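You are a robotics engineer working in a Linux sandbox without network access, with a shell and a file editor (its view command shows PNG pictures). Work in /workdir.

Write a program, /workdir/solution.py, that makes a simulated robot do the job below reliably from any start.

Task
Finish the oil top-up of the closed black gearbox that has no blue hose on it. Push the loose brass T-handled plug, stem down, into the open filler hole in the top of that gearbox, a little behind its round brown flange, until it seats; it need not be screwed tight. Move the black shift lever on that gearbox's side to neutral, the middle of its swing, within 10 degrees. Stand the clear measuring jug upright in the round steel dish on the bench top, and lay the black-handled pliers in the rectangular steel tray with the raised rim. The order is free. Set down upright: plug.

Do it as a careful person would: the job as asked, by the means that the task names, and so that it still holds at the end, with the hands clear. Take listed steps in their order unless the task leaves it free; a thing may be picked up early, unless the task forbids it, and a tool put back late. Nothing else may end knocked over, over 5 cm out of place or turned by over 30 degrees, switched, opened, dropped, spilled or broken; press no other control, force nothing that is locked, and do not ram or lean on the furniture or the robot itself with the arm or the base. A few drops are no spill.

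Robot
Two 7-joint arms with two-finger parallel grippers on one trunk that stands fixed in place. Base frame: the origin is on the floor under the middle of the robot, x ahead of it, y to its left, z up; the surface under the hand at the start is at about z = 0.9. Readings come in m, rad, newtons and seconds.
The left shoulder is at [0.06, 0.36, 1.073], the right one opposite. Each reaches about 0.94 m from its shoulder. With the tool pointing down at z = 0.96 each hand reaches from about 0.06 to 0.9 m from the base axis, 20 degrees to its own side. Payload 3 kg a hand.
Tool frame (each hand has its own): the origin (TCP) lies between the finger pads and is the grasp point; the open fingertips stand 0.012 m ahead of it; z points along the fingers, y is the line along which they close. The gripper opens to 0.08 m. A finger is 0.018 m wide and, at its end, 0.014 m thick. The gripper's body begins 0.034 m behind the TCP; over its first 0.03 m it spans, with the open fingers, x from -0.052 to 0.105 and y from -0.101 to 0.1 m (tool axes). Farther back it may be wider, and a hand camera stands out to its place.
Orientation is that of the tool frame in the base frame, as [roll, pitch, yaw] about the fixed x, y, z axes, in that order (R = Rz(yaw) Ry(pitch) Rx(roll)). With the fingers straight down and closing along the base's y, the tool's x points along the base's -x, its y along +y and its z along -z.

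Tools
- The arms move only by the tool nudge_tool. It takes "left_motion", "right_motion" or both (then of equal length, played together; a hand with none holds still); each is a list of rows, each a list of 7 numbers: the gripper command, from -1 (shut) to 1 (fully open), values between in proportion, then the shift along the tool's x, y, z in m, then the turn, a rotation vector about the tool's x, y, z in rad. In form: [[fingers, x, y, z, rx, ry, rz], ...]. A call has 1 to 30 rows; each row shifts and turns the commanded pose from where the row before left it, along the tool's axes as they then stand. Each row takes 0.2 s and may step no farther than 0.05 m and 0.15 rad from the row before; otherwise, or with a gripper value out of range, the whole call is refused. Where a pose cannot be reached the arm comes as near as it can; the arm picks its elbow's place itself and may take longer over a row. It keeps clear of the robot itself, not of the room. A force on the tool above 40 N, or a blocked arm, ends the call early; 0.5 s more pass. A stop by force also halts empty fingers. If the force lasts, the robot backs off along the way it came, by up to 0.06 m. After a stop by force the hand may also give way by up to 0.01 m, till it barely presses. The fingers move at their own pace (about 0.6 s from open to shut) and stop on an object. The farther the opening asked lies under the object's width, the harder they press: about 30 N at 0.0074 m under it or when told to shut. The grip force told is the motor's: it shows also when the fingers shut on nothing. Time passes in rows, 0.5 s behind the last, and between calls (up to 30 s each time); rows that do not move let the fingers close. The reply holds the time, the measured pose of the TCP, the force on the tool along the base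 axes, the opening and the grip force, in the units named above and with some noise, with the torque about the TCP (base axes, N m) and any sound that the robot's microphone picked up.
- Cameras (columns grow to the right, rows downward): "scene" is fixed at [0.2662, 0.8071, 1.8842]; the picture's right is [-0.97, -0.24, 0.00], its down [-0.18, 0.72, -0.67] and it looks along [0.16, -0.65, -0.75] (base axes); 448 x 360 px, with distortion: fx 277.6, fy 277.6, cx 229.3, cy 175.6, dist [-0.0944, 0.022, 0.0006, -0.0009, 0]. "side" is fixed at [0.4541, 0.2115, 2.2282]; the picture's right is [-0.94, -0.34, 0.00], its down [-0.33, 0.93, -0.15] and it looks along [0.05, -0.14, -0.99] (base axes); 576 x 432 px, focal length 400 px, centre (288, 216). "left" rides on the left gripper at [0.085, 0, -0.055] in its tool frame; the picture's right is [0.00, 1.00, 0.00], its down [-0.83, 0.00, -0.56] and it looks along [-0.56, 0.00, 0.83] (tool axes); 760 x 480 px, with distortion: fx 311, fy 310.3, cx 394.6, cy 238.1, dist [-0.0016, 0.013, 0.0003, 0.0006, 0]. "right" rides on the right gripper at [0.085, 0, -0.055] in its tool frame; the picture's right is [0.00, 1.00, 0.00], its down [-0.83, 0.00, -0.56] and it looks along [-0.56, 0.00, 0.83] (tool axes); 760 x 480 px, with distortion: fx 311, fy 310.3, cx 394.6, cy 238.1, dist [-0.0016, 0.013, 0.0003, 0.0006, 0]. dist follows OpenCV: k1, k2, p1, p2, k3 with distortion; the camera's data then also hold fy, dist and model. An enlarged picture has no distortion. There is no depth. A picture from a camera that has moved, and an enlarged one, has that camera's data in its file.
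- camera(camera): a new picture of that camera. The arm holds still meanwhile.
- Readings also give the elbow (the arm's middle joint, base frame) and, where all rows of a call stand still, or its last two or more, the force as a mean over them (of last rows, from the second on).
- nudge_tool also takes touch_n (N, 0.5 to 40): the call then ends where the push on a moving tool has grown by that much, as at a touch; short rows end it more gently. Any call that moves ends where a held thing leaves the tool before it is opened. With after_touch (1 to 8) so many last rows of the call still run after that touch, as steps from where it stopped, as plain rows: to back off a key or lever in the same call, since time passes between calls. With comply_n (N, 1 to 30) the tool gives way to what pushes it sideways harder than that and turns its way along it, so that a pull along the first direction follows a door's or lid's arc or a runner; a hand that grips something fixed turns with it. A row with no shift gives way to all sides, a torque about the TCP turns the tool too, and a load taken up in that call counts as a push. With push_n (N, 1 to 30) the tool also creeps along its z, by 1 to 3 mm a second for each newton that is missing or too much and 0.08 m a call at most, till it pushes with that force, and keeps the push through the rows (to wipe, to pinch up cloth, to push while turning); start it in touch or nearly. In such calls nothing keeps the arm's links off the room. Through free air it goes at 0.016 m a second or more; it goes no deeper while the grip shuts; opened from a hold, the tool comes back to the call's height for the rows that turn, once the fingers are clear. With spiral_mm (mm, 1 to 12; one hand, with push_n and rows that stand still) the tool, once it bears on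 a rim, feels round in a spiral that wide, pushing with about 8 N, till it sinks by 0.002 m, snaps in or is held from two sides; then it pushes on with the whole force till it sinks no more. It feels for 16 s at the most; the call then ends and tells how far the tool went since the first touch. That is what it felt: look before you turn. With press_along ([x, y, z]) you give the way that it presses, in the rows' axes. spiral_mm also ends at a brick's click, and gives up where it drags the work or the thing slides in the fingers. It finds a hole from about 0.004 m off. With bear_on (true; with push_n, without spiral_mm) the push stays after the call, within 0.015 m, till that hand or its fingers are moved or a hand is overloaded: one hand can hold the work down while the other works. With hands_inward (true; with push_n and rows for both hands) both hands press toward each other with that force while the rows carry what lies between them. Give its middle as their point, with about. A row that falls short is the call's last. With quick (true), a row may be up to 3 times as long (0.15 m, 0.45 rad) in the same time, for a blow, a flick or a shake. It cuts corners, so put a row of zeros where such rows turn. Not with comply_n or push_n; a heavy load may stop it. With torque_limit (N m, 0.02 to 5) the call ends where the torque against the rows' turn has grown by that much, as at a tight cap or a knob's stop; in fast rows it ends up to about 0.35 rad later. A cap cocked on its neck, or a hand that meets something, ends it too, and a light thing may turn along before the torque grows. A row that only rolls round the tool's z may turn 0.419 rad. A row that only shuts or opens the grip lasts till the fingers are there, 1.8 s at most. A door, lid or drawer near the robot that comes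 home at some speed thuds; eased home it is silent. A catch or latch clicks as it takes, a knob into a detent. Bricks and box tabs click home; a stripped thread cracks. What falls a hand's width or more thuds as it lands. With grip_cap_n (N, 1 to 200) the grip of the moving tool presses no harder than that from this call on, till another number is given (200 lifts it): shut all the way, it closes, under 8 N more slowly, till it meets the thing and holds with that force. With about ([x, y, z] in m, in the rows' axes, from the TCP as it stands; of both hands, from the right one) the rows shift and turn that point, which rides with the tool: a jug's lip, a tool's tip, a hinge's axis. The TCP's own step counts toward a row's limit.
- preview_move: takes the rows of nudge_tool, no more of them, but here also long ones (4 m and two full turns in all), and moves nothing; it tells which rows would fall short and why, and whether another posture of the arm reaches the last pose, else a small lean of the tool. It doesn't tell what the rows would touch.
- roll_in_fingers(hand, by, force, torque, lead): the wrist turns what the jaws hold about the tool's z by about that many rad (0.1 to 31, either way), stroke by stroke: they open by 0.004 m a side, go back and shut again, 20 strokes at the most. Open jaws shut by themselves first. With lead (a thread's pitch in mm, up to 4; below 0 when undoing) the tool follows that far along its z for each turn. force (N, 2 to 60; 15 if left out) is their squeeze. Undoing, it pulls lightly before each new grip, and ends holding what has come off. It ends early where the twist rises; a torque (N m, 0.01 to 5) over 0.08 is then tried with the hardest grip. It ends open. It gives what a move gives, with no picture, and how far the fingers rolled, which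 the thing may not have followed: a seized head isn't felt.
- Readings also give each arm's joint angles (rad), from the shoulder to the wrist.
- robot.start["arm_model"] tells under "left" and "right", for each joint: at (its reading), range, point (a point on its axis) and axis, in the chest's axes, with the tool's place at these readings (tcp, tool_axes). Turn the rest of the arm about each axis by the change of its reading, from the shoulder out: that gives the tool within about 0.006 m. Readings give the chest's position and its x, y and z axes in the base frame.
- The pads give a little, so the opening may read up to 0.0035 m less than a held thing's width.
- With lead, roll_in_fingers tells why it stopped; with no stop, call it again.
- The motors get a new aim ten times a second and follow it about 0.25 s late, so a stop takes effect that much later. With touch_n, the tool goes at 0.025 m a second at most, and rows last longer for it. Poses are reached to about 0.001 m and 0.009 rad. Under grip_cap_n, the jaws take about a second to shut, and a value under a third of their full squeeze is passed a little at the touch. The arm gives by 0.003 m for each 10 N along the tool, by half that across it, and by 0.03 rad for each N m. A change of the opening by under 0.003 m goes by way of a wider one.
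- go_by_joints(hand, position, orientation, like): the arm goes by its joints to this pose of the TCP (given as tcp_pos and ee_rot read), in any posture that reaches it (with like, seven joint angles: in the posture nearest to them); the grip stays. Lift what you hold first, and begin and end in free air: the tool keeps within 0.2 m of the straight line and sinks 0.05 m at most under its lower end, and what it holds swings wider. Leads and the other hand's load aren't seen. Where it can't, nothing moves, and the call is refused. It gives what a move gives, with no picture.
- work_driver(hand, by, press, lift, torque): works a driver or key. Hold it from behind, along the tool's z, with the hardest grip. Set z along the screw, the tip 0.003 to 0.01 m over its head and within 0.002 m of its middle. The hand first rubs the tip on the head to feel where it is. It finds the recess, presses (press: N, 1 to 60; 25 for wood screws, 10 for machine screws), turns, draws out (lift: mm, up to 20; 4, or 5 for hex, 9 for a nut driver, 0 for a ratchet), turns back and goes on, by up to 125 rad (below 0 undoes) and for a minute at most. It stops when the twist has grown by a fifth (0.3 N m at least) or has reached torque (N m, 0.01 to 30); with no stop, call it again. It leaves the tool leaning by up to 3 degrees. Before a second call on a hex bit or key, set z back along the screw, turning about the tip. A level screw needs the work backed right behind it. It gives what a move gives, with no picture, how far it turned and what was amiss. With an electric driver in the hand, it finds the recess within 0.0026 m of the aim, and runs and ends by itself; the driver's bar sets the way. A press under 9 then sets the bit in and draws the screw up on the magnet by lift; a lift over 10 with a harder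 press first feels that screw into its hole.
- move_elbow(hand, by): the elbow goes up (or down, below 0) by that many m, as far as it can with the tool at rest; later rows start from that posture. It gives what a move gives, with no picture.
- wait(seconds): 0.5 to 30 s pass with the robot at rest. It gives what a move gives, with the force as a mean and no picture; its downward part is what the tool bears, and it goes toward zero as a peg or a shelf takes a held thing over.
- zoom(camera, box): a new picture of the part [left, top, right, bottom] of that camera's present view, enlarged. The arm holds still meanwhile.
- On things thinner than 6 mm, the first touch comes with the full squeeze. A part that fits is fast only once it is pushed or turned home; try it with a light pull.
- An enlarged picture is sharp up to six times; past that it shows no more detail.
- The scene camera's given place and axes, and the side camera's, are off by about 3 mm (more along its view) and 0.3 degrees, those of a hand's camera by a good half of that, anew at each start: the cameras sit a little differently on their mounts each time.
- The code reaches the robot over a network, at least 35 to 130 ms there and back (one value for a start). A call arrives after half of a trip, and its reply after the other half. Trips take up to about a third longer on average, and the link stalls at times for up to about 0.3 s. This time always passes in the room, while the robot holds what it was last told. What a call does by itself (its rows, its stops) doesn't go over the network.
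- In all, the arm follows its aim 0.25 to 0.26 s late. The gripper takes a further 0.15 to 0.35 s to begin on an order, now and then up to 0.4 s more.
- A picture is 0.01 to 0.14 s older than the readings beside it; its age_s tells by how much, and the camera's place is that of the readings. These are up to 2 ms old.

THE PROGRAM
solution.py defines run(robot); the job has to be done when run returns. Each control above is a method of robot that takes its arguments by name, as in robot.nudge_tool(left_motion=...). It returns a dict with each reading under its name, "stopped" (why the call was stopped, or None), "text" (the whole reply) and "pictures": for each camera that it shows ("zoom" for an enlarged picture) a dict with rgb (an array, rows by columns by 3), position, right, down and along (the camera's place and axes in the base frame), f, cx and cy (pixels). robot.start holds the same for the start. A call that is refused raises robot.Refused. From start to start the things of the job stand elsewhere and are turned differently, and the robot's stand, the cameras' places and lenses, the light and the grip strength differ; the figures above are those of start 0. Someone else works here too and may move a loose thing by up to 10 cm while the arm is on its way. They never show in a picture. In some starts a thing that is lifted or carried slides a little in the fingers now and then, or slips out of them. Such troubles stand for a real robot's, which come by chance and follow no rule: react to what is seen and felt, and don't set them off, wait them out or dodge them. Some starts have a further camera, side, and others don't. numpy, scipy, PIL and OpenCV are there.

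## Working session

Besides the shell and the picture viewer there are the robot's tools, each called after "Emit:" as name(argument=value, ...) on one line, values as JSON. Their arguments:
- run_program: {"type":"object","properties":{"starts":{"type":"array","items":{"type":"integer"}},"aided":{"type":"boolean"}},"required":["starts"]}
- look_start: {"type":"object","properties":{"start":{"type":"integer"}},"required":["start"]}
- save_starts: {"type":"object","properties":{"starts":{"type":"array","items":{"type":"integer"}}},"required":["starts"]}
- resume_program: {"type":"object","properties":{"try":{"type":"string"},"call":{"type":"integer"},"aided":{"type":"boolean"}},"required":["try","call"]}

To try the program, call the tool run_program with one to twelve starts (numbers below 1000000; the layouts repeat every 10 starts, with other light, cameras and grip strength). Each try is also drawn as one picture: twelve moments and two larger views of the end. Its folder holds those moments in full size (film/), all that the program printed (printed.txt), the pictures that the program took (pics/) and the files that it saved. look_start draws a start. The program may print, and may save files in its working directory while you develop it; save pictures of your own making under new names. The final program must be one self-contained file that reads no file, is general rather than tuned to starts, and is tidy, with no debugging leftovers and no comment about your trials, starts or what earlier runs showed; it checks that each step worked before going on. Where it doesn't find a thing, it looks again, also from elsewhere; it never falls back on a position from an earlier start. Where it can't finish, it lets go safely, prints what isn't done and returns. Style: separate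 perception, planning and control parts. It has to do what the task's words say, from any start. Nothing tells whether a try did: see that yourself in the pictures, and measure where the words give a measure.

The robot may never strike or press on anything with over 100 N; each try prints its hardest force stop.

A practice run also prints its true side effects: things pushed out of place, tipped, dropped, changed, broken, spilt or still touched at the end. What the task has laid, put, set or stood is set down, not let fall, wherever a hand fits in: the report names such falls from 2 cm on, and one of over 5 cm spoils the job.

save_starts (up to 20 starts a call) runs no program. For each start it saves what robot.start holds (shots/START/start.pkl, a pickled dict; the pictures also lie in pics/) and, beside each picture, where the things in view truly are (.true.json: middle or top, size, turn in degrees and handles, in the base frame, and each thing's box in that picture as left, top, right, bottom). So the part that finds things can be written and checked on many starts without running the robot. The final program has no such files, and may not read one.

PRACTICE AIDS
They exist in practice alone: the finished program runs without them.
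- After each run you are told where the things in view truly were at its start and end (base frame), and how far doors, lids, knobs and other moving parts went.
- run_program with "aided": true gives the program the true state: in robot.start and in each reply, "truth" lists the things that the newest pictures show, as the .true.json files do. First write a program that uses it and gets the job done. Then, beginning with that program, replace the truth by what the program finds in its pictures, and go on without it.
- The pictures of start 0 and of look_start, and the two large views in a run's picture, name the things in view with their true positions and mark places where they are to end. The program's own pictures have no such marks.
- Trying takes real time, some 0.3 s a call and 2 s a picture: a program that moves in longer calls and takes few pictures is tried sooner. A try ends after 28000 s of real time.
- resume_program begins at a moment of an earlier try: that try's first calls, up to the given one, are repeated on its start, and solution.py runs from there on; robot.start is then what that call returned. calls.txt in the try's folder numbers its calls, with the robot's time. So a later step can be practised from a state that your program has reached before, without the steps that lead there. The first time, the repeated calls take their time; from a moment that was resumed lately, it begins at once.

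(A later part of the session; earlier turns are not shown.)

```bash
cd /workdir && cat src/p4.py
```

```text
# ---------------------------------------------------------------- control

# Places of the left hand (mirrored for the right) and its lean, from which the bench is searched.
# The first is also where a hand waits.
LOOKOUTS = [((0.31, 0.27, 1.37), 0.1), ((0.47, 0.2, 1.37), 0.0), ((0.25, 0.14, 1.3), 0.15), ((0.42, 0.46, 1.33), 0.1)]
BENCH_MIDDLE, BENCH_REACH = np.array([0.47, 0.0]), (0.36, 0.7)
LOW_STOP = {"plug": 0.035, "jug": 0.045, "pliers": 0.035}
ATTEMPTS = 5


class Setback(Exception):
    """Something did not go as planned; the step has to begin again."""


class Arm:
    """One arm with its gripper and camera."""

    def __init__(self, robot, hand):
        self.robot, self.hand = robot, hand
        self.read(robot.start)
        self.aim, self.asked_opening = self.pose, 0.08
        self.lens = robot.start["pictures"][hand]
        axes = np.column_stack([self.lens[axis] for axis in ("right", "down", "along")])
        self.mount = inverse(self.pose) @ make_pose(self.lens["position"], axes)

    def read(self, reply):
        axes = Rotation.from_euler("xyz", reply[self.hand + "_ee_rot"]).as_matrix()
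        self.pose = make_pose(reply[self.hand + "_tcp_pos"], axes)
        self.opening = float(reply[self.hand + "_gripper_width"])

    def rows(self, poses):
        fingers = float(np.clip(self.asked_opening / 0.04 - 1, -1, 1))
        steps = (inverse(a) @ b for a, b in zip(poses, poses[1:]))
        return [[fingers, *step[:3, 3].tolist(), *Rotation.from_matrix(step[:3, :3]).as_rotvec().tolist()]
                for step in steps]

    def send(self, rows, **options):
        reply = self.robot.nudge_tool(**{self.hand + "_motion": rows}, **options)
        self.read(reply)
        if reply["stopped"]:
            self.aim = self.pose
        return reply["stopped"]

    def move(self, goal, step=0.04, swing=0.12, **options):
        """Go straight to a pose. With touch_n, tell whether the hand touched something on the way."""
        rows = self.rows([self.aim] + between(self.hand, self.aim, goal, step, swing))
        for first in range(0, len(rows), 30):
            stopped = self.send(rows[first:first + 30], **options)
            if stopped and "touch_n" in options:
                return True
            if stopped:
                raise Setback(stopped)
        distance, angle = gap(self.pose, goal)
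        self.aim = goal if distance < 0.006 and angle < 0.04 else self.pose
        if distance > 0.03 or angle > 0.2:
            raise Setback(f"the {self.hand} arm fell short")
        return False

    def trim(self, goal, within=0.001):
        """Take out what is left between the measured pose and the goal."""
        for _ in range(4):
            distance, angle = gap(self.pose, goal)
            if distance < within and angle < 0.01:
                break
            self.aim = self.pose
            self.move(goal, 0.01)
        if gap(self.pose, goal)[0] > 0.004:
            raise Setback(f"the {self.hand} arm fell short")
        self.aim = goal

    def stay(self, rows=1, **options):
        return self.send(self.rows([self.aim] * (rows + 1)), **options)

    def press(self, **options):
        stopped = self.stay(5, **options)
        self.aim = self.pose
        return stopped

    def set_fingers(self, opening, squeeze=200):
        self.asked_opening = opening
        self.stay(grip_cap_n=squeeze)

    def can_follow(self, goals):
        """Whether the arm can go through these poses, by the robot's own preview."""
        poses = [self.aim]
        for goal in goals:
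            poses += between(self.hand, poses[-1], goal, 0.5, 1.0)
        reply = self.robot.preview_move(**{self.hand + "_motion": self.rows(poses)})
        return "every row is in reach" in reply["text"]

    def pixel_of(self, place):
        """Where the camera has a place in its picture, and how far ahead of it that is."""
        x, y, depth = carry(inverse(self.pose @ self.mount), place)
        depth = max(depth, 0.03)
        return np.array([self.lens["cx"], self.lens["cy"]]) + self.lens["f"] * np.array([x, y]) / depth, depth

    def look(self, place=None, radius=None):
        """A new view: the whole picture, or enlarged to that radius round a place."""
        if place is not None:
            pixel, depth = self.pixel_of(place)
            size = np.array(self.lens["rgb"].shape[1::-1])
            half = size / size[1] * max(radius * self.lens["f"] / depth, size[1] / 12)
            if half[1] < 0.45 * size[1]:
                pixel = np.clip(pixel, half, size - half)
                box = [int(side) for side in (*(pixel - half), *(pixel + half))]
                return View(self.robot.zoom(camera=self.hand, box=box)["pictures"]["zoom"], self.pose, self.opening)
        return View(self.robot.camera(camera=self.hand)["pictures"][self.hand], self.pose, self.opening)

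    def look_at(self, name, pose, extra=0.015):
        return self.look(middle_of(name, pose), SHAPES[name].radius + extra)


# A thing in a hand: the arm, the thing's name, the grip, and the tool's pose when it closed.
Load = namedtuple("Load", "arm name grip origin")


class Job:
    """The steps of the job, and what is known of the things on the bench."""

    def __init__(self, robot):
        self.arms = {hand: Arm(robot, hand) for hand in SIDES}
        self.world = {}
        self.load = None
        self.held = None
        self.failed_grips = []

    # ---- moving about

    def travel(self, arm, goal, touching=()):
        """Go round what is in the way, slowly when carrying something."""
        world, balls = self.world, None
        if self.load and self.load.arm is arm:
            world = {name: pose for name, pose in world.items() if name != self.load.name}
            balls = carry_balls(self.held, LOAD_BALLS[self.load.name])
        way = route(world, arm.hand, arm.aim, goal, max(arm.opening, arm.asked_opening), touching, balls)
        if way is None:
            raise Setback(f"no free way for the {arm.hand} hand")
        for pose in way:
            arm.move(pose, *((0.04, 0.13) if balls is None else (0.022, 0.1)))

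    def go_to_lookout(self, arm, number=0):
        place, lean = LOOKOUTS[number]
        goal = tool_down(np.multiply(place, [1, SIDES[arm.hand], 1]), 0, lean)
        if max(gap(arm.aim, goal)) > 0.02:
            self.travel(arm, goal)

    def work_with(self, hand):
        """The arm of this hand, once the other is out of its way."""
        for arm in self.arms.values():
            if arm.hand != hand:
                self.go_to_lookout(arm)
        return self.arms[hand]

    # ---- looking

    def search(self, names):
        """Look over the bench, from one lookout after another, till the named things are found."""
        views = []
        for number in range(len(LOOKOUTS)):
            missing = [name for name in names if name not in self.world]
            if not missing:
                return
            for arm in self.arms.values():
                self.go_to_lookout(arm, number)
                if arm.opening < 0.07:
                    arm.set_fingers(0.08)
            views = [arm.look() for arm in self.arms.values()] + views[:2]
            for name in missing:
                guesses = sightings(name, views, self.world, BENCH_MIDDLE, BENCH_REACH)[:4]
                closer = [self.look_closer(name, guess.pose, views[:2]) for guess in guesses
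                          if guess.score > max(0.5 * SHAPES[name].least_score, 0.7 * guesses[0].score)]
                self.note(name, closer)

    def look_closer(self, name, guess, views):
        """The fit at a likely place, enlarged by the camera that has it best in view."""
        def in_view(view):
            spots = middle_of(name, guess) + np.insert(arc(SHAPES[name].radius)[::6], 2, 0, axis=1)
            return sample(view.free, view.project(spots)[None]).mean() - 0.3 * np.linalg.norm(spots[0] - view.eye)

        arm, _ = max(zip(self.arms.values(), views), key=lambda pair: in_view(pair[1]))
        return find_near(name, arm.look_at(name, guess, 0.02), self.world, guess, 0.015)

    def note(self, name, fits):
        """Note a thing's pose by the best of the fits. False if none is good enough."""
        good = [found for found in fits if found.score >= SHAPES[name].least_score]
        if good:
            self.world[name] = max(good, key=lambda found: found.score).pose
        return bool(good)

    def follow(self, name, view, guess, reach=0.12):
        """Note a thing's pose from one view, at the guess or near it. False if it is not seen there.

        Where the thing is expected, a poorer fit will do.
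        """
        found = find_near(name, view, self.world, guess, reach)
        if way_gone(name, guess, found.pose) < 0.012:
            found = found._replace(score=found.score / 0.72)
        return self.note(name, [found])

    def need(self, *names):
        self.search(names)
        for name in names:
            if name not in self.world:
                raise Setback(f"the {name} was not found")

    # ---- taking and putting down

    def choose(self, name, onward):
        """The best plan for a thing that the arm's joints allow."""
        for plan in grip_plans(self.world, name, self.failed_grips, onward)[:8]:
            tools = [pose @ plan.grip.tool for pose in (self.world[name], plan.goal) if pose is not None]
            stops = [raised(tool, height) for tool in tools for height in (HOVER[name], 0, HOVER[name])]
            if self.work_with(plan.hand).can_follow(stops):
                return plan
        raise Setback(f"the {name} cannot be reached")

    def come_down(self, arm, name, grip):
        """Lower the open fingers round a thing, looking at each stop. False if it has moved."""
        planned = self.world[name]
        arm.asked_opening = grip.opening
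        high = high_stop(self.world, arm.hand, planned @ grip.tool, grip.opening, touchable(self.world, name))
        self.travel(arm, high)
        views = [arm.look_at(name, planned, 0.1)]
        if not self.follow(name, views[0], planned):
            raise Setback(f"the {name} cannot be seen any more")
        if way_gone(name, planned, self.world[name]) > 0.02:
            return False
        low = raised(self.world[name] @ grip.tool, LOW_STOP[name])
        arm.move(low, 0.02)
        arm.trim(low, 0.0015)
        views.append(arm.look_at(name, self.world[name]))
        if not self.is_still_there(name, views[-1]):
            arm.move(raised(arm.aim, HOVER[name] - LOW_STOP[name]), 0.02)
            return False
        self.world[name] = fit_level(name, views, self.world[name], 0.001).pose
        tool = self.world[name] @ grip.tool
        arm.move(tool, 0.005, touch_n=3)
        if not self.is_still_there(name, arm.look_at(name, self.world[name])):
            arm.move(raised(arm.aim, HOVER[name]), 0.012)
            return False
        if arm.pose[2, 3] > tool[2, 3] + 0.005:
            self.failed_grips.append(tool)
            raise Setback(f"the hand met something above the {name}")
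        return True

    def is_still_there(self, name, view):
        now = fit_level(name, [view], self.world[name])
        return now.score > 0.75 * SHAPES[name].least_score and way_gone(name, self.world[name], now.pose) < 0.006

    def reach_for(self, name, onward=True):
        """Bring open fingers round a thing, planning anew whenever it has been moved."""
        for _ in range(8):
            plan = self.choose(name, onward)
            arm = self.work_with(plan.hand)
            lying = tilt_of(self.world[name]) > 0.4
            if self.come_down(arm, name, plan.grip):
                return arm, plan.grip
            if lying != (tilt_of(self.world[name]) > 0.4):
                break
        raise Setback(f"the {name} does not stay where it is seen")

    def close_on(self, arm, name, grip, squeeze=200):
        arm.set_fingers(0, squeeze)
        if arm.opening > grip.width + 0.003:
            arm.stay(5)
        if not 0.45 * grip.width < arm.opening < grip.width + 0.005:
            self.failed_grips.append(arm.aim)
            raise Setback(f"the fingers did not close on the {name}")
        self.load = Load(arm, name, grip, arm.pose)
        self.held = inverse(arm.pose) @ self.world[name]

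    def check_hold(self):
        if self.load.arm.opening < 0.45 * self.load.grip.width:
            raise Setback(f"the {self.load.name} slipped out of the fingers")

    def check_held_pose(self, view):
        self.check_hold()
        tool = self.load.arm.pose
        self.held = inverse(tool) @ held_pose(self.load.name, view, tool, tool @ self.held)

    def goal_tool(self):
        """The tool's pose at which the held thing is at its goal."""
        arm, name, grip, _ = self.load
        plans = goal_plans(self.world, name, arm.hand, grip._replace(tool=inverse(self.held)), arm.aim)
        if not plans:
            raise Setback(f"the {DESTINATIONS[name]} cannot be reached with the {name} held this way")
        return plans[0].goal @ inverse(self.held)

    def release(self):
        """Open the fingers and draw them up, clear of the thing."""
        arm, name, grip, _ = self.load
        self.world[name] = arm.pose @ self.held
        arm.set_fingers(grip.opening)
        self.load = None
        arm.move(raised(arm.aim, LOW_STOP[name]), 0.012)

    def let_go(self):
        """After a setback: put a held thing back where it was taken, and free the hands."""
        if self.load and self.load.arm.opening > 0.45 * self.load.grip.width:
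            arm, name, _, origin = self.load
            with suppress(Setback):
                self.travel(arm, raised(origin, HOVER[name]), list(DESTINATIONS.values()))
            arm.move(raised(arm.aim, min(BENCH - arm.aim[2, 3], 0)), 0.005, touch_n=3)
            self.release()
        self.load = None
        for arm in self.arms.values():
            if arm.aim[2, 3] < LOOKOUTS[0][0][2] - 0.1:
                arm.set_fingers(max(arm.asked_opening, 0.03))
                arm.move(raised(arm.aim, 0.045), 0.005, touch_n=8)

    def check_result(self, arm, name):
        """Look at a thing that was just put down."""
        arm.move(high_stop(self.world, arm.hand, raised(arm.aim, -LOW_STOP[name]), arm.opening, [name]))
        view = arm.look_at(name, self.world[name], 0.03)
        if not self.follow(name, view, self.world[name], 0.03):
            raise Setback(f"the {name} cannot be seen at the goal")
        if name != "plug":
            self.follow(DESTINATIONS[name], view, self.world[DESTINATIONS[name]], 0.03)
        if not is_done(name, self.world):
            raise Setback(f"the {name} did not stay at the goal")

    # ---- the steps

    def shift_lever(self):
        """Close the fingers on the lever from both sides, which swings it upright into neutral."""
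        self.need("gearbox")
        arm = self.work_with("right")
        arm.asked_opening = 0.07
        for _ in range(ATTEMPTS):
            gearbox = self.world["gearbox"]
            self.travel(arm, gearbox @ tool_down(LEVER_SHAFT + [0, -0.05, 0.1], math.pi / 2))
            lever, angle = lever_pose(arm.look(carry(gearbox, LEVER_SHAFT + UP * 0.015), 0.045), gearbox)
            if lever.score < SHAPES["lever"].least_score:
                raise Setback("the shift lever is not seen")
            if abs(angle) < math.radians(5):
                return
            shaft = make_pose(lever.pose[:3, 3], gearbox[:3, :3])
            tool = shaft @ tool_down([0, -0.002, 0.029], math.pi / 2)
            arm.move(raised(tool, 0.035), 0.02)
            arm.trim(raised(tool, 0.03))
            if not arm.move(tool, 0.005, touch_n=5):
                for opening in (0.04, 0.025, 0.0):
                    arm.set_fingers(opening, 15)
                arm.set_fingers(0.07)
            arm.move(raised(arm.aim, 0.05), 0.02)
        raise Setback("the shift lever does not go to neutral")

    def move_into(self, name):
        """Stand the jug in the dish, or lay the pliers in the tray."""
        vessel = DESTINATIONS[name]
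        self.need(vessel, name)
        arm, grip = self.reach_for(name)
        self.close_on(arm, name, grip)
        arm.move(raised(arm.aim, HOVER[name]), 0.012)
        self.check_held_pose(arm.look_at(name, arm.pose @ self.held))
        for _ in range(ATTEMPTS):
            tool = self.goal_tool()
            self.travel(arm, raised(tool, HOVER[name]))
            view = arm.look()
            self.check_held_pose(view)
            if not self.follow(vessel, view, self.world[vessel]):
                del self.world[vessel]
                raise Setback(f"the {vessel} is no longer there")
            tool, planned = self.goal_tool(), tool
            if gap(tool, planned)[0] > 0.015:
                continue
            arm.trim(raised(tool, HOVER[name]), 0.003)
            touched = arm.move(raised(tool, -0.01), 0.005, touch_n=3)
            self.check_hold()
            if touched and arm.pose[2, 3] < tool[2, 3] + 0.012:
                self.release()
                return self.check_result(arm, name)
            arm.move(raised(tool, HOVER[name]), 0.012)
        raise Setback(f"the {name} does not come to rest in the {vessel}")

    def stand_plug_up(self):
        """Lift a lying plug lightly by the ends of its bar, so that it swings stem down, and stand it there."""
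        arm, grip = self.reach_for("plug", onward=False)
        self.close_on(arm, "plug", grip, squeeze=4)
        arm.move(raised(arm.aim, 0.036), 0.004)
        arm.stay(4, grip_cap_n=1)
        self.check_hold()
        lying = arm.pose @ self.held
        hanging = hanging_pose(arm.look_at("plug", lying, 0.02), lying)
        arm.move(raised(arm.aim, -0.03), 0.003, touch_n=1.5)
        foot = -BAR_HEIGHT * hanging[:3, 2]
        arm.move(shifted(arm.aim, [foot[0], foot[1], -0.001]), 0.002)
        self.release()
        place = carry(arm.pose, grip.tool[:3, :3].T @ ([0, 0, BAR_HEIGHT] - grip.tool[:3, 3]))
        guess = standing(*place[:2], yaw_of(lying), floor_under(self.world, place))
        arm.move(raised(arm.aim, 0.04))
        if not self.follow("plug", arm.look_at("plug", guess, 0.05), guess, 0.05):
            raise Setback("the plug is not seen where it was stood up")

    def find_filler(self, arm):
        """Measure the filler hole from two heights, by the camera that also sees the held plug."""
        views = []
        for height in (HOVER["plug"], 0.03):
            self.travel(arm, raised(self.goal_tool(), height), ["gearbox"] if views else [])
            views.append(arm.look_at("filler", self.world["gearbox"]))
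            self.check_hold()
            if not self.note("gearbox", [filler_pose(views, self.world["gearbox"])]):
                del self.world["gearbox"]
                raise Setback("the open filler hole is not seen")

    def push_in(self, arm, seated):
        """Push the held plug down; if it rests on the ring, feel round for the hole. Tell whether it is in."""
        if not arm.move(raised(seated, -0.008), 0.002, touch_n=4):
            return False
        arm.press(push_n=12)
        self.check_hold()
        is_in = arm.pose[2, 3] < seated[2, 3] + 0.0015
        if not is_in:
            is_in = "sank" in (arm.press(push_n=12, spiral_mm=4) or "")
            self.check_hold()
        return is_in

    def seat_plug(self):
        self.need("gearbox", "plug")
        for _ in range(3):
            if tilt_of(self.world["plug"]) > 0.4:
                self.stand_plug_up()
        if tilt_of(self.world["plug"]) > 0.4:
            raise Setback("the plug does not stay upright")
        arm, grip = self.reach_for("plug")
        self.close_on(arm, "plug", grip)
        arm.move(raised(arm.aim, HOVER["plug"]), 0.012)
        for _ in range(ATTEMPTS):
            self.find_filler(arm)
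            self.check_held_pose(arm.look_at("plug", arm.pose @ self.held, 0.005))
            tool = self.goal_tool()
            arm.move(raised(tool, 0.012), 0.005)
            arm.trim(raised(tool, 0.009), 0.0007)
            if self.push_in(arm, tool):
                self.release()
                return self.check_result(arm, "plug")
            arm.move(raised(arm.aim, 0.02), 0.01)
        raise Setback("the plug does not go into the filler hole")

    def attempt(self, step, thing):
        """Carry out a step, beginning again after each setback. Tell whether it is done."""
        for _ in range(ATTEMPTS):
            try:
                step()
                return True
            except (Setback, self.arms["left"].robot.Refused) as setback:
                print(f"{thing}: {setback}")
                with suppress(Setback):
                    self.let_go()
                self.world.pop(thing, None)
        return False


def run(robot):
    job = Job(robot)
    steps = {
        "gearbox": (job.shift_lever, "the shift lever is not in neutral"),
        "jug": (lambda: job.move_into("jug"), "the jug does not stand in the dish"),
        "pliers": (lambda: job.move_into("pliers"), "the pliers do not lie in the tray"),
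        "plug": (job.seat_plug, "the plug is not seated in the filler hole"),
    }
    with suppress(Setback):
        job.search(["gearbox", "dish", "tray", "jug", "pliers", "plug"])
    undone = [thing for thing, (step, _) in steps.items() if not job.attempt(step, thing)]
    for arm in job.arms.values():
        with suppress(Setback):
            job.go_to_lookout(arm)
    for thing in undone:
        print("Not done:", steps[thing][1])
```

```bash
cd /workdir && cat dev/dbg.py dev/off.py dev/ed.py build.sh; ls runs | tail -20; ls dev
```

```text
# ======== debug tail
import time as _time, pickle as _pickle, traceback as _tb
np.set_printoptions(precision=4, suppress=True, linewidth=200)
_T = {}; _S = {'t': 0, 'n': 0}; _V = []
def _log(*a):
    with open('log.txt', 'a') as f: print(f"[{_S['n']:3d} {_S['t']:5.1f}]", *a, file=f)
def _tposes(d):
    o = {}
    if 'bolted shift lever' in d: p = d['bolted shift lever']['pivot']; o['gearbox'] = o['filler'] = standing(p[0] + .006, p[1] + .1005, 0)
    if 'centre' in d.get('bolted gearbox', {}): p = d['bolted gearbox']['centre']; o['gearbox'] = o['filler'] = standing(p[0] - .069, p[1] + .0165, 0)
    if 'measuring jug' in d: t = d['measuring jug']; a = np.radians(t['yaw']); o['jug'] = standing(t['centre'][0] - .0145 * np.cos(a), t['centre'][1] - .0145 * np.sin(a), a, t['foot_top_z'][0])
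    if 'top' in d.get('parts dish', {}): o['dish'] = standing(*d['parts dish']['top'][:2], 0)
    if 'top' in d.get('drying tray', {}): t = d['drying tray']; o['tray'] = standing(*t['top'][:2], np.radians(t['yaw']))
    if 'circlip pliers' in d: t = d['circlip pliers']; o['pliers'] = standing(*t['centre'][:2], np.radians(t['yaw']), t['foot_top_z'][0] + .002) @ inverse(standing(.572, .369, -np.pi / 2)) @ standing(0.5585, 0.378, np.radians(83.6))
    if 'oil filler plug' in d: t = d['oil filler plug']; o['plug'] = standing(*t['centre'][:2], np.radians(t['yaw']), t['foot_top_z'][0])
    return o
def _ps(name, P):
    s = f"{name} ({P[0,3]:.4f},{P[1,3]:.4f},{P[2,3]:.4f}) y{np.degrees(yaw_of(P)):.0f} t{np.degrees(tilt_of(P)):.0f}"
    T = _tposes(_T).get(name)
    if T is not None: s += f" err{np.round(1e3*(P[:3,3]-T[:3,3]),1)} {np.degrees(wrap(yaw_of(P)-yaw_of(T), np.pi if name in('tray','plug') else 2*np.pi)):.0f}"
    return s
class _Robot:
    def __init__(s, r):
        s._r = r; s.Refused = r.Refused; s.start = dict(r.start)
        if 'left_tcp_pos' not in s.start or 'left' not in s.start.get('pictures', {}) or 'right' not in s.start['pictures']:
            s.start = dict(r.wait(seconds=0.5)); s.start['pictures'] = {h: r.camera(camera=h)['pictures'][h] for h in SIDES}
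        s._note(s.start)
    def _note(s, r):
        for x in r.get('truth') or []: _T.setdefault(x['name'], {}).update(x)
        _S['t'] = r.get('t', _S['t'])
    def __getattr__(s, k):
        f = getattr(s._r, k)
        def g(**a):
            r = f(**a); _S['n'] += 1; s._note(r)
            if k == 'nudge_tool':
                h = 'left' if 'left_motion' in a else 'right'; o = {x: y for x, y in a.items() if 'motion' not in x}
                hs = [l for l in r['text'].split('\n') if 'heard' in l or 'short' in l or 'felt' in l or 'spiral' in l]
                _log('   mv', h[0], len(a[h + '_motion']), o or '', np.array(r[h + '_tcp_pos']), 'w', r[h + '_gripper_width'], 'j7', r[h + '_joint angles'][6], ('STOP ' + (r['stopped'][:110] if 'as was asked' not in r['stopped'] else 'touch')) if r['stopped'] else '', str(hs)[:250] if hs else '')
            if k == 'preview_move' and r['text'] != 'every row is in reach': _log('preview', r['text'][:400].replace('\n', ' | '))
            return r
        return g
def _wrapf(name, after):
    f = globals()[name]
    def g(*a, **k):
        t = _time.process_time(); r = f(*a, **k); after(r, _time.process_time() - t, *a, **k); return r
    globals()[name] = g
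_look = Arm.look
def _lk(s, *a):
    v = _look(s, *a); v.n = _S['n']
    ok, j = cv2.imencode('.png', v.rgb)
    with open('views.pkl', 'ab') as f: _pickle.dump(dict(n=v.n, hand=s.hand, png=j, f=v.f, cx=v.middle[0], cy=v.middle[1], position=v.eye, right=v.axes[0], down=v.axes[1], along=v.axes[2], tool=s.pose, opening=s.opening, free=np.packbits(v.free > .5), truth=_pickle.loads(_pickle.dumps(_T)), world=dict(_S['job'].world), held=_S['job'].held), f)
    return v
Arm.look = _lk
_ji = Job.__init__
def _init(s, r): _S['job'] = s; _ji(s, r)
Job.__init__ = _init
_S['deep'] = 0
_sg = sightings
def sightings(name, views, *a):
    _S['deep'] += 1; t = _time.process_time(); r = _sg(name, views, *a); _S['deep'] -= 1
    _log('sight', len(views), [round(x.score, 2) for x in r[:5]], _ps(name, r[0].pose) if r else name, f'{_time.process_time()-t:.1f}s'); return r
_wrapf('fit', lambda r, t, name, views, *a, **k: _S['deep'] or _log('  fit', [v.n for v in views], f'{r.score:.2f}', _ps(name, r.pose)))
_wrapf('lever_pose', lambda r, t, *a: _log('lever', f'{r[0].score:.2f}', round(np.degrees(r[1]), 1), 'true', _T.get('bolted shift lever', {}).get('now')))
_wrapf('held_pose', lambda r, t, name, v, tool, e: _log('held', 'lost' if r is e else 'SLID' if gap(r, e)[1] > 1e-6 else 'same', _ps(name, r), np.round(1e3 * (inverse(tool) @ e)[:3, 3], 1), '->', np.round(1e3 * (inverse(tool) @ r)[:3, 3], 1), 'true tilt', _T.get({'plug':'oil filler plug','jug':'measuring jug','pliers':'circlip pliers'}[name], {}).get('tilt')))
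_wrapf('hanging_pose', lambda r, t, *a: _log('hanging', _ps('plug', r)))
_wrapf('grip_plans', lambda r, t, w, name, *a: _log('plans', name, len(r), [(p.hand[0], round(float(p.cost), 2), int(np.degrees(heading(p.hand, w[name] @ p.grip.tool)[0]))) for p in r[:4]], f'{t:.1f}s'))
_print = print
def print(*a, **k):
    if 'file' not in k: _log('PRINT', *a)
    _print(*a, **k)
_run = run
def run(robot):
    try: _run(_Robot(robot))
    except Exception: _log(_tb.format_exc()); _print(_tb.format_exc()[-600:])
_pi = Job.push_in
def _probe(s, arm, tool):
    r = _pi(s, arm, tool); _log('CAL', r, arm.hand, np.round(1e3 * (inverse(tool) @ arm.pose)[:3, 3], 1)); return r
Job.push_in = _probe
import sys,json,glob,pickle,time,cv2,numpy as np
np.set_printoptions(precision=4,suppress=True,linewidth=170)
def load_src(parts=('p0','p1','p2','p3','p4')):
    g={}
    exec(compile(''.join(open(f'/workdir/src/{p}.py').read() for p in parts),'sol','exec'),g); return g
G=load_src(); globals().update({k:v for k,v in G.items() if not k.startswith('__')})
def tool_of(c):
    r,d,a=[np.array(c[k]) for k in('right','down','along')]
    y=r; z=-0.563*d+0.8264*a; x=-0.8264*d-0.563*a
    return make_pose(np.array(c['position'])-0.085*x+0.055*z,np.column_stack([x,y,z]))
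def vw(c,w=0.08): return View(c,tool_of(c),w)
def png(path,w=0.08):
    c=json.load(open(path[:-4]+'.json')); c['rgb']=cv2.imread(path)[...,::-1]; return vw(c,w)
def tdict(lists):
    d={}
    for t in lists:
        for x in t: d.setdefault(x['name'],{}).update(x)
    return d
def shot_truth(s):
    L=[]
    for f in glob.glob(f'/workdir/shots/{s}/pics/*.true.json'):
        t=json.load(open(f)); L.append(t if isinstance(t,list) else t.get('things',t))
    return tdict(L)
def tposes(d):
    o={}
    if 'bolted shift lever' in d: p=d['bolted shift lever']['pivot']; o['gearbox']=standing(p[0]+.006,p[1]+.1005,0)
    if 'centre' in d.get('bolted gearbox', {}): p = d['bolted gearbox']['centre']; o['gearbox'] = standing(p[0] - .069, p[1] + .0165, 0)
    if 'measuring jug' in d: t=d['measuring jug']; a=np.radians(t['yaw']); o['jug']=standing(t['centre'][0]-.0145*np.cos(a),t['centre'][1]-.0145*np.sin(a),a,t['foot_top_z'][0])
    if 'parts dish' in d and 'top' in d['parts dish']: o['dish']=standing(*d['parts dish']['top'][:2],0)
    if 'drying tray' in d and 'top' in d['drying tray']: t=d['drying tray']; o['tray']=standing(*t['top'][:2],np.radians(t['yaw']))
    if 'circlip pliers' in d: t=d['circlip pliers']; o['pliers']=standing(*t['centre'][:2],np.radians(t['yaw']),t['foot_top_z'][0]+.002)@inverse(standing(.572,.369,-np.pi/2))@standing(0.5585,0.378,np.radians(83.6))
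    if 'oil filler plug' in d: t=d['oil filler plug']; o['plug']=standing(*t['centre'][:2],np.radians(t['yaw']),t['foot_top_z'][0])
    return o
def draw(view,items,gamma=0.7):
    im=(255*(view.rgb[...,::-1]/255.)**gamma).astype(np.uint8).copy()
    im[view.free<0.5]=(im[view.free<0.5]*0.6+np.array([60,0,0])).astype(np.uint8)
    for edges,pose in items:
        for u,v in view.project(carry(pose,edges[:,:3])):
            if abs(u)<5000 and abs(v)<5000: cv2.circle(im,(int(u*16),int(v*16)),14,(0,255,0),-1,cv2.LINE_AA,4)
    return im
def montage(ims,cols,out='/workdir/v/a.png',scale=1):
    ims=[np.pad(i[:480,:760],((0,480-min(480,i.shape[0])),(0,760-min(760,i.shape[1])),(0,0))) for i in ims]
    while len(ims)%cols: ims.append(np.zeros_like(ims[0]))
    im=np.vstack([np.hstack(ims[i:i+cols]) for i in range(0,len(ims),cols)])
    cv2.imwrite(out,cv2.resize(im,None,fx=scale,fy=scale,interpolation=cv2.INTER_AREA))
def views_of(run):
    out={}
    with open(glob.glob(f'/workdir/runs/{run}*/views.pkl')[0] if not run.startswith('/') else run,'rb') as f:
        while True:
            try: d=pickle.load(f)
            except EOFError: break
            out[d['n']]=d
    return out
def mk(d):
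    c=dict(d,rgb=cv2.imdecode(d['png'],1)); v=View(c,d['tool'],d['opening'])
    v.free*=np.unpackbits(d['free'])[:v.free.size].reshape(v.free.shape); v.d=d; v.T=tposes(d['truth']); v.n=d['n']; return v
def draw_plug(v,P,gamma=0.7,crop=0.035):
    im=(255*(v.rgb[...,::-1]/255.)**gamma).astype(np.uint8).copy()
    m=carry(P,PLUG_MIDDLE); c=v.project(m); s=240/(crop*v.f/v.depth(m))
    A=np.array([[s,0,380-s*c[0]],[0,s,240-s*c[1]]]); im=cv2.warpAffine(im,A,(760,480),flags=cv2.INTER_CUBIC)
    for part in G['PLUG_PARTS']:
        px=(v.project(carry(P,part))-c)*s+[380,240]
        cv2.polylines(im,[cv2.convexHull((px*16).astype(np.int32))],True,(0,255,0),1,cv2.LINE_AA,4)
    cv2.putText(im,str(getattr(v,'n','')),(140,20),0,0.7,(0,255,255),2)
    return im
def fit_views(run,name):
    L=[l for l in open(glob.glob(f'/workdir/runs/{run}*/log.txt')[0]) if ' fit [' in l and f' {name} ' in l]
    return sorted({int(l.split('fit [')[1].split(']')[0].split(',')[-1]) for l in L})
def sub(f,a,b):
    f='/workdir/'+f; s=open(f).read(); assert s.count(a)==1,(f,a,s.count(a)); open(f,'w').write(s.replace(a,b))
def span(f,a,b,new):
    f='/workdir/'+f; s=open(f).read(); i=s.index(a); j=s.index(b,i) if b else len(s); open(f,'w').write(s[:i]+new+s[j:])
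#!/bin/bash
cd /workdir; cat src/p0.py src/p1.py src/p2.py src/p3.py src/p4.py > solution.py
if [ "$1" != final ]; then cat dev/dbg.py "$@" >> solution.py; fi
python -c "import solution" && (python -m pyflakes solution.py 2>/dev/null; true)
009_start2
009_start3
009_start4
009_start5
009_start6
010_start1
011_start1
012_start13
013_start13
014_start14
014_start15
014_start23
015_start20
015_start21
015_start22
015_start25
015_start26
015_start27
015_start28
015_start29
base.py
cal.py
dbg.py
e1.py
e2.py
e3.py
e4.py
e5.py
e6.py
e7.py
e8.py
ed.py
m1.py
m2.py
m3.py
mont.py
off.py
t1.py
t2.py
t3.py
t4.py
t5.py
t6.py
t7.py
t8.py
u1.py
u10.py
u11.py
u12.py
u13.py
u14.py
u2.py
u3.py
u4.py
u5.py
u6.py
u7.py
u8.py
u9.py
```

```bash
cd /workdir && ls runs/015_start28 runs/015_start28/film; cut -c1-230 runs/015_start28/log.txt | sed -n 1,200p | grep -n -v "^sight" | sed -n 25,130p
```

```text
runs/015_start28:
calls.txt
film
film.png
log.txt
pics
printed.txt
solution.py
views.pkl

runs/015_start28/film:
00_0s.png
01_21s.png
02_34s.png
03_55s.png
04_73s.png
05_89s.png
06_107s.png
07_120s.png
08_147s.png
09_179s.png
10_200s.png
11_234s.png
25:[ 10   3.2]   fit [10] 1.01 jug (0.3331,-0.1892,0.8986) y168 t0 err[ 0.8 -2.5 -1.4] -1
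26:[ 10   3.2] sight 2 [0.57, 0.42, 0.41, 0.41, 0.41] pliers (0.5060,0.4214,0.9000) y84 t0 err[-1.5 -6.6  0. ] 0 1.8s
27:[ 11   3.2] sight 1 [0.78, 0.44, 0.1, 0.1, 0.1] pliers (0.5069,0.4296,0.9000) y83 t0 err[-0.6  1.6  0. ] -1 0.2s
28:[ 11   3.2]   fit [11] 0.78 pliers (0.5069,0.4295,0.9000) y83 t0 err[-0.6  1.5  0. ] -1
29:[ 11   3.2]   fit [11] 0.78 pliers (0.5069,0.4296,0.9000) y83 t0 err[-0.6  1.6  0. ] -1
30:[ 11   3.2]   fit [11] 0.61 pliers (0.5028,0.4278,0.8991) y84 t7 err[-4.7 -0.2 -0.9] 0
31:[ 12   3.2] sight 1 [0.44, 0.07, 0.07, 0.07, 0.07] pliers (0.3475,-0.4447,0.9000) y-94 t0 err[-160.  -872.7    0. ] -177 0.3s
32:[ 12   3.2]   fit [12] 0.44 pliers (0.3474,-0.4442,0.9000) y-94 t0 err[-160.1 -872.2   -0. ] -177
33:[ 12   3.2]   fit [12] 0.44 pliers (0.3475,-0.4442,0.9000) y-94 t0 err[-160.  -872.2    0. ] -177
34:[ 12   3.2]   fit [12] 0.45 pliers (0.3468,-0.4426,0.9025) y-94 t2 err[-160.7 -870.6    2.5] -178
35:[ 13   3.2] sight 1 [0.44, 0.05, 0.05, 0.05, 0.05] pliers (0.3526,-0.4893,0.9000) y-93 t0 err[-154.9 -917.3    0. ] -176 0.3s
36:[ 13   3.2]   fit [13] 0.44 pliers (0.3526,-0.4893,0.9000) y-93 t0 err[-154.9 -917.3    0. ] -176
37:[ 13   3.2]   fit [13] 0.44 pliers (0.3526,-0.4892,0.9000) y-93 t0 err[-154.9 -917.2    0. ] -176
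38:[ 13   3.2]   fit [13] 0.46 pliers (0.3522,-0.4875,0.9004) y-94 t7 err[-155.3 -915.5    0.4] -177
39:[ 14   3.2] sight 1 [0.31, 0.0, 0.0, 0.0, 0.0] pliers (0.3120,0.5712,0.9000) y162 t0 err[-195.5  143.2   -0. ] 78 0.2s
40:[ 14   3.2]   fit [14] 0.31 pliers (0.3114,0.5713,0.9000) y162 t0 err[-196.1  143.3    0. ] 78
41:[ 14   3.2]   fit [14] 0.31 pliers (0.3114,0.5713,0.9000) y162 t0 err[-196.1  143.3    0. ] 78
42:[ 14   3.2]   fit [14] 0.37 pliers (0.3020,0.5715,0.8973) y165 t10 err[-205.5  143.5   -2.7] 82
43:[ 14   3.2] sight 2 [0.73, 0.48] plug (0.3896,0.1957,0.9000) y90 t0 err[-0.4 -4.3  0. ] -0 0.2s
44:[ 15   3.2] sight 1 [0.96, 0.64] plug (0.3887,0.2009,0.9000) y90 t0 err[-1.3  0.9 -0. ] 0 0.1s
45:[ 15   3.2]   fit [15] 0.96 plug (0.3885,0.2008,0.9000) y90 t0 err[-1.5  0.8  0. ] 0
46:[ 15   3.2]   fit [15] 0.97 plug (0.3887,0.2008,0.9000) y90 t0 err[-1.3  0.8 -0. ] 0
47:[ 15   3.2]   fit [15] 0.97 plug (0.3875,0.2012,0.9034) y90 t0 err[-2.5  1.2  3.4] -0
48:[ 16  20.6]    mv r 13  [ 0.5502 -0.0842  1.2662] w 0.0699 j7 -0.984  
49:[ 17  20.6]   fit [17] 0.45 lever (0.5620,-0.0268,1.1665) y-5 t30
50:[ 17  20.6] lever 0.45 30.0 true 31.9
51:[ 18  22.2]    mv r 4  [ 0.5625 -0.0285  1.2302] w 0.0699 j7 -0.913  
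52:[ 19  23.1]    mv r 1  [ 0.5614 -0.0288  1.2253] w 0.0699 j7 -0.913  
53:[ 20  25.1]    mv r 7 {'touch_n': 5} [ 0.5613 -0.0289  1.1953] w 0.0699 j7 -0.913  
54:[ 21  28.2]    mv r 1 {'grip_cap_n': 15} [ 0.5657 -0.0292  1.1959] w 0.0422 j7 -0.908  
55:[ 22  30.6]    mv r 1 {'grip_cap_n': 15} [ 0.5616 -0.0287  1.1953] w 0.0251 j7 -0.909  ['heard: click']
56:[ 23  32.2]    mv r 1 {'grip_cap_n': 15} [ 0.5609 -0.0289  1.1955] w 0.0183 j7 -0.911  
57:[ 24  33.9]    mv r 1 {'grip_cap_n': 200} [ 0.5617 -0.0286  1.1952] w 0.0705 j7 -0.911  
58:[ 25  35.1]    mv r 3  [ 0.5608 -0.0296  1.2454] w 0.0705 j7 -0.913  
59:[ 26  36.1]    mv r 2  [ 0.55   -0.0837  1.2665] w 0.0705 j7 -0.979  
60:[ 27  36.1]   fit [27] 0.70 lever (0.5614,-0.0243,1.1662) y-5 t1
61:[ 27  36.1] lever 0.70 0.7 true 0.0
62:[ 27  36.1] plans jug 40 [('r', 2.26, -15), ('r', 2.47, -1), ('r', 2.62, -29), ('r', 2.71, 13)] 0.8s
63:[ 29  40.9]    mv r 15  [ 0.3168 -0.2439  1.135 ] w 0.0505 j7 0.606  
64:[ 30  40.9] sight 1 [0.76, 0.26, 0.22, 0.22, 0.21] jug (0.3325,-0.1898,0.9000) y167 t0 err[ 0.2 -3.   0. ] -2 0.6s
65:[ 30  40.9]   fit [30] 0.76 jug (0.3325,-0.1898,0.9000) y167 t0 err[ 0.2 -3.   0. ] -2
66:[ 30  40.9]   fit [30] 0.76 jug (0.3324,-0.1898,0.9000) y167 t0 err[ 0.2 -3.   0. ] -2
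67:[ 30  40.9]   fit [30] 0.98 jug (0.3331,-0.1893,0.8974) y169 t1 err[ 0.9 -2.5 -2.6] -0
68:[ 31  43.2]    mv r 4  [ 0.3159 -0.2444  1.0694] w 0.0505 j7 0.614  
69:[ 32  44.0]    mv r 1  [ 0.315  -0.2454  1.0729] w 0.0505 j7 0.625  
70:[ 33  44.0]   fit [33] 0.60 jug (0.3323,-0.1909,0.9000) y165 t0 err[ 0.1 -4.1  0. ] -4
71:[ 33  44.0]   fit [30, 33] 0.64 jug (0.3325,-0.1902,0.9000) y167 t0 err[ 0.3 -3.4  0. ] -2
72:[ 34  46.9]    mv r 10 {'touch_n': 3} [ 0.3155 -0.246   1.0281] w 0.0505 j7 0.62  
73:[ 35  46.9]   fit [35] 0.68 jug (0.3330,-0.1875,0.9000) y170 t0 err[ 0.7 -0.7  0. ] 1
74:[ 36  48.4]    mv r 1 {'grip_cap_n': 200} [ 0.3156 -0.2458  1.0283] w 0.0041 j7 0.62  
75:[ 37  50.0]    mv r 5  [ 0.3143 -0.2454  1.0833] w 0.004 j7 0.63  
76:[ 38  50.0]   fit [38] 0.40 jug (0.3288,-0.1983,0.9542) y167 t0 err[-2.4 -7.5  7.2] -2
77:[ 38  50.0]   fit [38] 0.61 jug (0.3307,-0.1951,0.9527) y166 t1 err[-0.5 -4.4  5.7] -3
78:[ 38  50.0] held SLID jug (0.3307,-0.1951,0.9527) y166 t1 err[-0.5 -4.4  5.7] -3 [  0.8  47.9 132.5] -> [ -0.   42.7 134.2] true tilt 1
79:[ 39  51.1]    mv r 1  [ 0.3151 -0.2454  1.1014] w 0.004 j7 0.632  
80:[ 40  54.6]    mv r 14  [ 0.6062 -0.2779  1.1017] w 0.0033 j7 0.44  
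81:[ 41  54.6]   fit [41] 0.31 jug (0.6204,-0.2347,0.9697) y165 t0 err[ -3.9 -10.2   8.7] -5
82:[ 41  54.6]   fit [41] 0.50 jug (0.5910,-0.2292,0.9734) y166 t14 err[-33.3  -4.7  12.4] -4
83:[ 41  54.6] held SLID jug (0.5910,-0.2292,0.9734) y166 t14 err[-33.3  -4.7  12.4] -4 [ -0.   42.7 134.2] -> [ 29.6  34.3 130.4] true tilt 2
84:[ 41  54.6] sight 1 [0.96, 0.35, 0.31, 0.3, 0.23] dish (0.6224,-0.2280,0.9000) y0 t0 err[ 0.4 -2.   0. ] 0 0.1s
85:[ 41  54.6]   fit [41] 0.96 dish (0.6224,-0.2280,0.9000) y0 t0 err[ 0.4 -2.   0. ] 0
86:[ 41  54.6]   fit [41] 0.96 dish (0.6224,-0.2279,0.9000) y0 t0 err[ 0.4 -1.9  0. ] 0
87:[ 42  56.2]    mv r 3  [ 0.6063 -0.2691  1.0999] w 0.0033 j7 0.564  
88:[ 43  58.6]    mv r 13 {'touch_n': 3} [ 0.6052 -0.2694  1.0686] w 0.0033 j7 0.562 STOP touch 
89:[ 44  59.8]    mv r 3  [ 0.6071 -0.2691  1.0997] w 0.0033 j7 0.572  
90:[ 45  59.8]   fit [45] 0.18 jug (0.6229,-0.2298,0.9688) y165 t0 err[-18.4 -10.   27.8] -4
91:[ 45  59.8]   fit [45] 0.34 jug (0.6268,-0.2297,0.9599) y165 t4 err[-14.5 -10.   18.9] -4
92:[ 45  59.8] held lost jug (0.6235,-0.2280,0.9689) y165 t0 err[-17.7  -8.3  27.9] -4 [ 29.6  34.3 130.4] -> [ 29.6  34.3 130.4] true tilt 16
93:[ 45  59.8] sight 1 [0.94, 0.45, 0.3, 0.26, 0.18] dish (0.6231,-0.2279,0.9000) y0 t0 err[ 1.1 -1.9  0. ] 0 0.2s
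94:[ 45  59.8]   fit [45] 0.94 dish (0.6231,-0.2279,0.9000) y0 t0 err[ 1.1 -1.9  0. ] 0
95:[ 45  59.8]   fit [45] 0.94 dish (0.6231,-0.2279,0.9000) y0 t0 err[ 1.1 -1.9  0. ] 0
96:[ 46  62.7]    mv r 13 {'touch_n': 3} [ 0.6059 -0.2699  1.0685] w 0.0033 j7 0.572 STOP touch 
97:[ 47  63.9]    mv r 3  [ 0.6074 -0.2686  1.0989] w 0.0033 j7 0.567  
98:[ 48  63.9]   fit [48] 0.23 jug (0.6224,-0.2291,0.9676) y165 t1 err[-18.8  -8.3  29.6] -4
99:[ 48  63.9]   fit [48] 0.29 jug (0.6301,-0.2290,0.9573) y166 t3 err[-11.1  -8.2  19.3] -3
100:[ 48  63.9] held lost jug (0.6226,-0.2287,0.9676) y165 t1 err[-18.7  -7.9  29.6] -4 [ 29.6  34.3 130.4] -> [ 29.6  34.3 130.4] true tilt 16
101:[ 48  63.9] sight 1 [0.96, 0.46, 0.31, 0.26, 0.17] dish (0.6237,-0.2279,0.9000) y0 t0 err[ 1.7 -1.9  0. ] 0 0.2s
102:[ 48  63.9]   fit [48] 0.96 dish (0.6237,-0.2279,0.9000) y0 t0 err[ 1.7 -1.9  0. ] 0
103:[ 48  63.9]   fit [48] 0.96 dish (0.6237,-0.2279,0.9000) y0 t0 err[ 1.7 -1.9  0. ] 0
104:[ 49  65.3]    mv r 1  [ 0.6077 -0.2702  1.0995] w 0.0033 j7 0.562  
105:[ 50  67.7]    mv r 13 {'touch_n': 3} [ 0.6069 -0.2694  1.0683] w 0.0033 j7 0.564 STOP touch 
106:[ 51  68.9]    mv r 3  [ 0.6072 -0.2693  1.0996] w 0.0033 j7 0.569  
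107:[ 52  68.9]   fit [52] 0.23 jug (0.6229,-0.2273,0.9686) y165 t1 err[-18.3  -6.5  28.6] -4
108:[ 52  68.9]   fit [52] 0.35 jug (0.5996,-0.2191,0.9675) y165 t7 err[-41.6   1.7  27.5] -4
109:[ 52  68.9] held lost jug (0.6224,-0.2287,0.9685) y165 t1 err[-18.9  -8.   28.5] -4 [ 29.6  34.3 130.4] -> [ 29.6  34.3 130.4] true tilt 15
110:[ 52  68.9] sight 1 [0.95, 0.44, 0.31, 0.26, 0.18] dish (0.6234,-0.2281,0.9000) y0 t0 err[ 1.4 -2.1  0. ] 0 0.2s
111:[ 52  68.9]   fit [52] 0.95 dish (0.6234,-0.2281,0.9000) y0 t0 err[ 1.4 -2.1  0. ] 0
112:[ 52  68.9]   fit [52] 0.95 dish (0.6234,-0.2281,0.9000) y0 t0 err[ 1.4 -2.1  0. ] 0
113:[ 53  70.2]    mv r 1  [ 0.6082 -0.2694  1.0998] w 0.0033 j7 0.565  
114:[ 54  72.5]    mv r 13 {'touch_n': 3} [ 0.6075 -0.2695  1.0682] w 0.0033 j7 0.567 STOP touch 
115:[ 55  73.8]    mv r 3  [ 0.6072 -0.2685  1.1   ] w 0.0033 j7 0.562  
116:[ 56  73.8]   fit [56] 0.28 jug (0.6213,-0.2333,0.9687) y165 t0 err[-20.  -13.5  28.7] -4
117:[ 56  73.8]   fit [56] 0.35 jug (0.6210,-0.2319,0.9656) y166 t4 err[-20.3 -12.2  25.6] -3
118:[ 56  73.8] held lost jug (0.6233,-0.2273,0.9692) y165 t0 err[-17.9  -7.6  29.2] -4 [ 29.6  34.3 130.4] -> [ 29.6  34.3 130.4] true tilt 16
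119:[ 56  73.8] sight 1 [0.94, 0.94, 0.29, 0.27, 0.18] dish (0.6234,-0.2276,0.9000) y0 t0 err[ 1.4 -1.6  0. ] 0 0.2s
120:[ 56  73.8]   fit [56] 0.94 dish (0.6234,-0.2276,0.9000) y0 t0 err[ 1.4 -1.6  0. ] 0
121:[ 56  73.8]   fit [56] 0.94 dish (0.6234,-0.2276,0.9000) y0 t0 err[ 1.4 -1.6  0. ] 0
122:[ 57  76.7]    mv r 13 {'touch_n': 3} [ 0.6062 -0.2693  1.0682] w 0.0033 j7 0.564 STOP touch 
123:[ 58  77.9]    mv r 3  [ 0.6073 -0.269   1.0991] w 0.0033 j7 0.572  
124:[ 58  77.9] PRINT jug: the jug does not come to rest in the dish
125:[ 59  81.3]    mv r 14  [ 0.3167 -0.2452  1.0992] w 0.0001 j7 0.641  
126:[ 60  82.2]    mv r 1  [ 0.3169 -0.2453  1.0993] w 0.0001 j7 0.641 STOP stopped in row 1 (right hand): the held thing left the tool; the commanded pose is now the measured one 
127:[ 61  88.8]    mv r 30 {'touch_n': 3} [ 0.3173 -0.2479  0.9489] w 0.0001 j7 0.173  
128:[ 62  91.2]    mv r 10 {'touch_n': 3} [ 0.3175 -0.2464  0.9131] w 0.0001 j7 0.009 STOP touch 
129:[ 63  92.9]    mv r 1 {'grip_cap_n': 200} [ 0.3179 -0.2452  0.9152] w 0.0497 j7 0.014  
130:[ 64  94.3]    mv r 4  [ 0.3167 -0.2474  0.9584] w 0.0507 j7 0.061  
```

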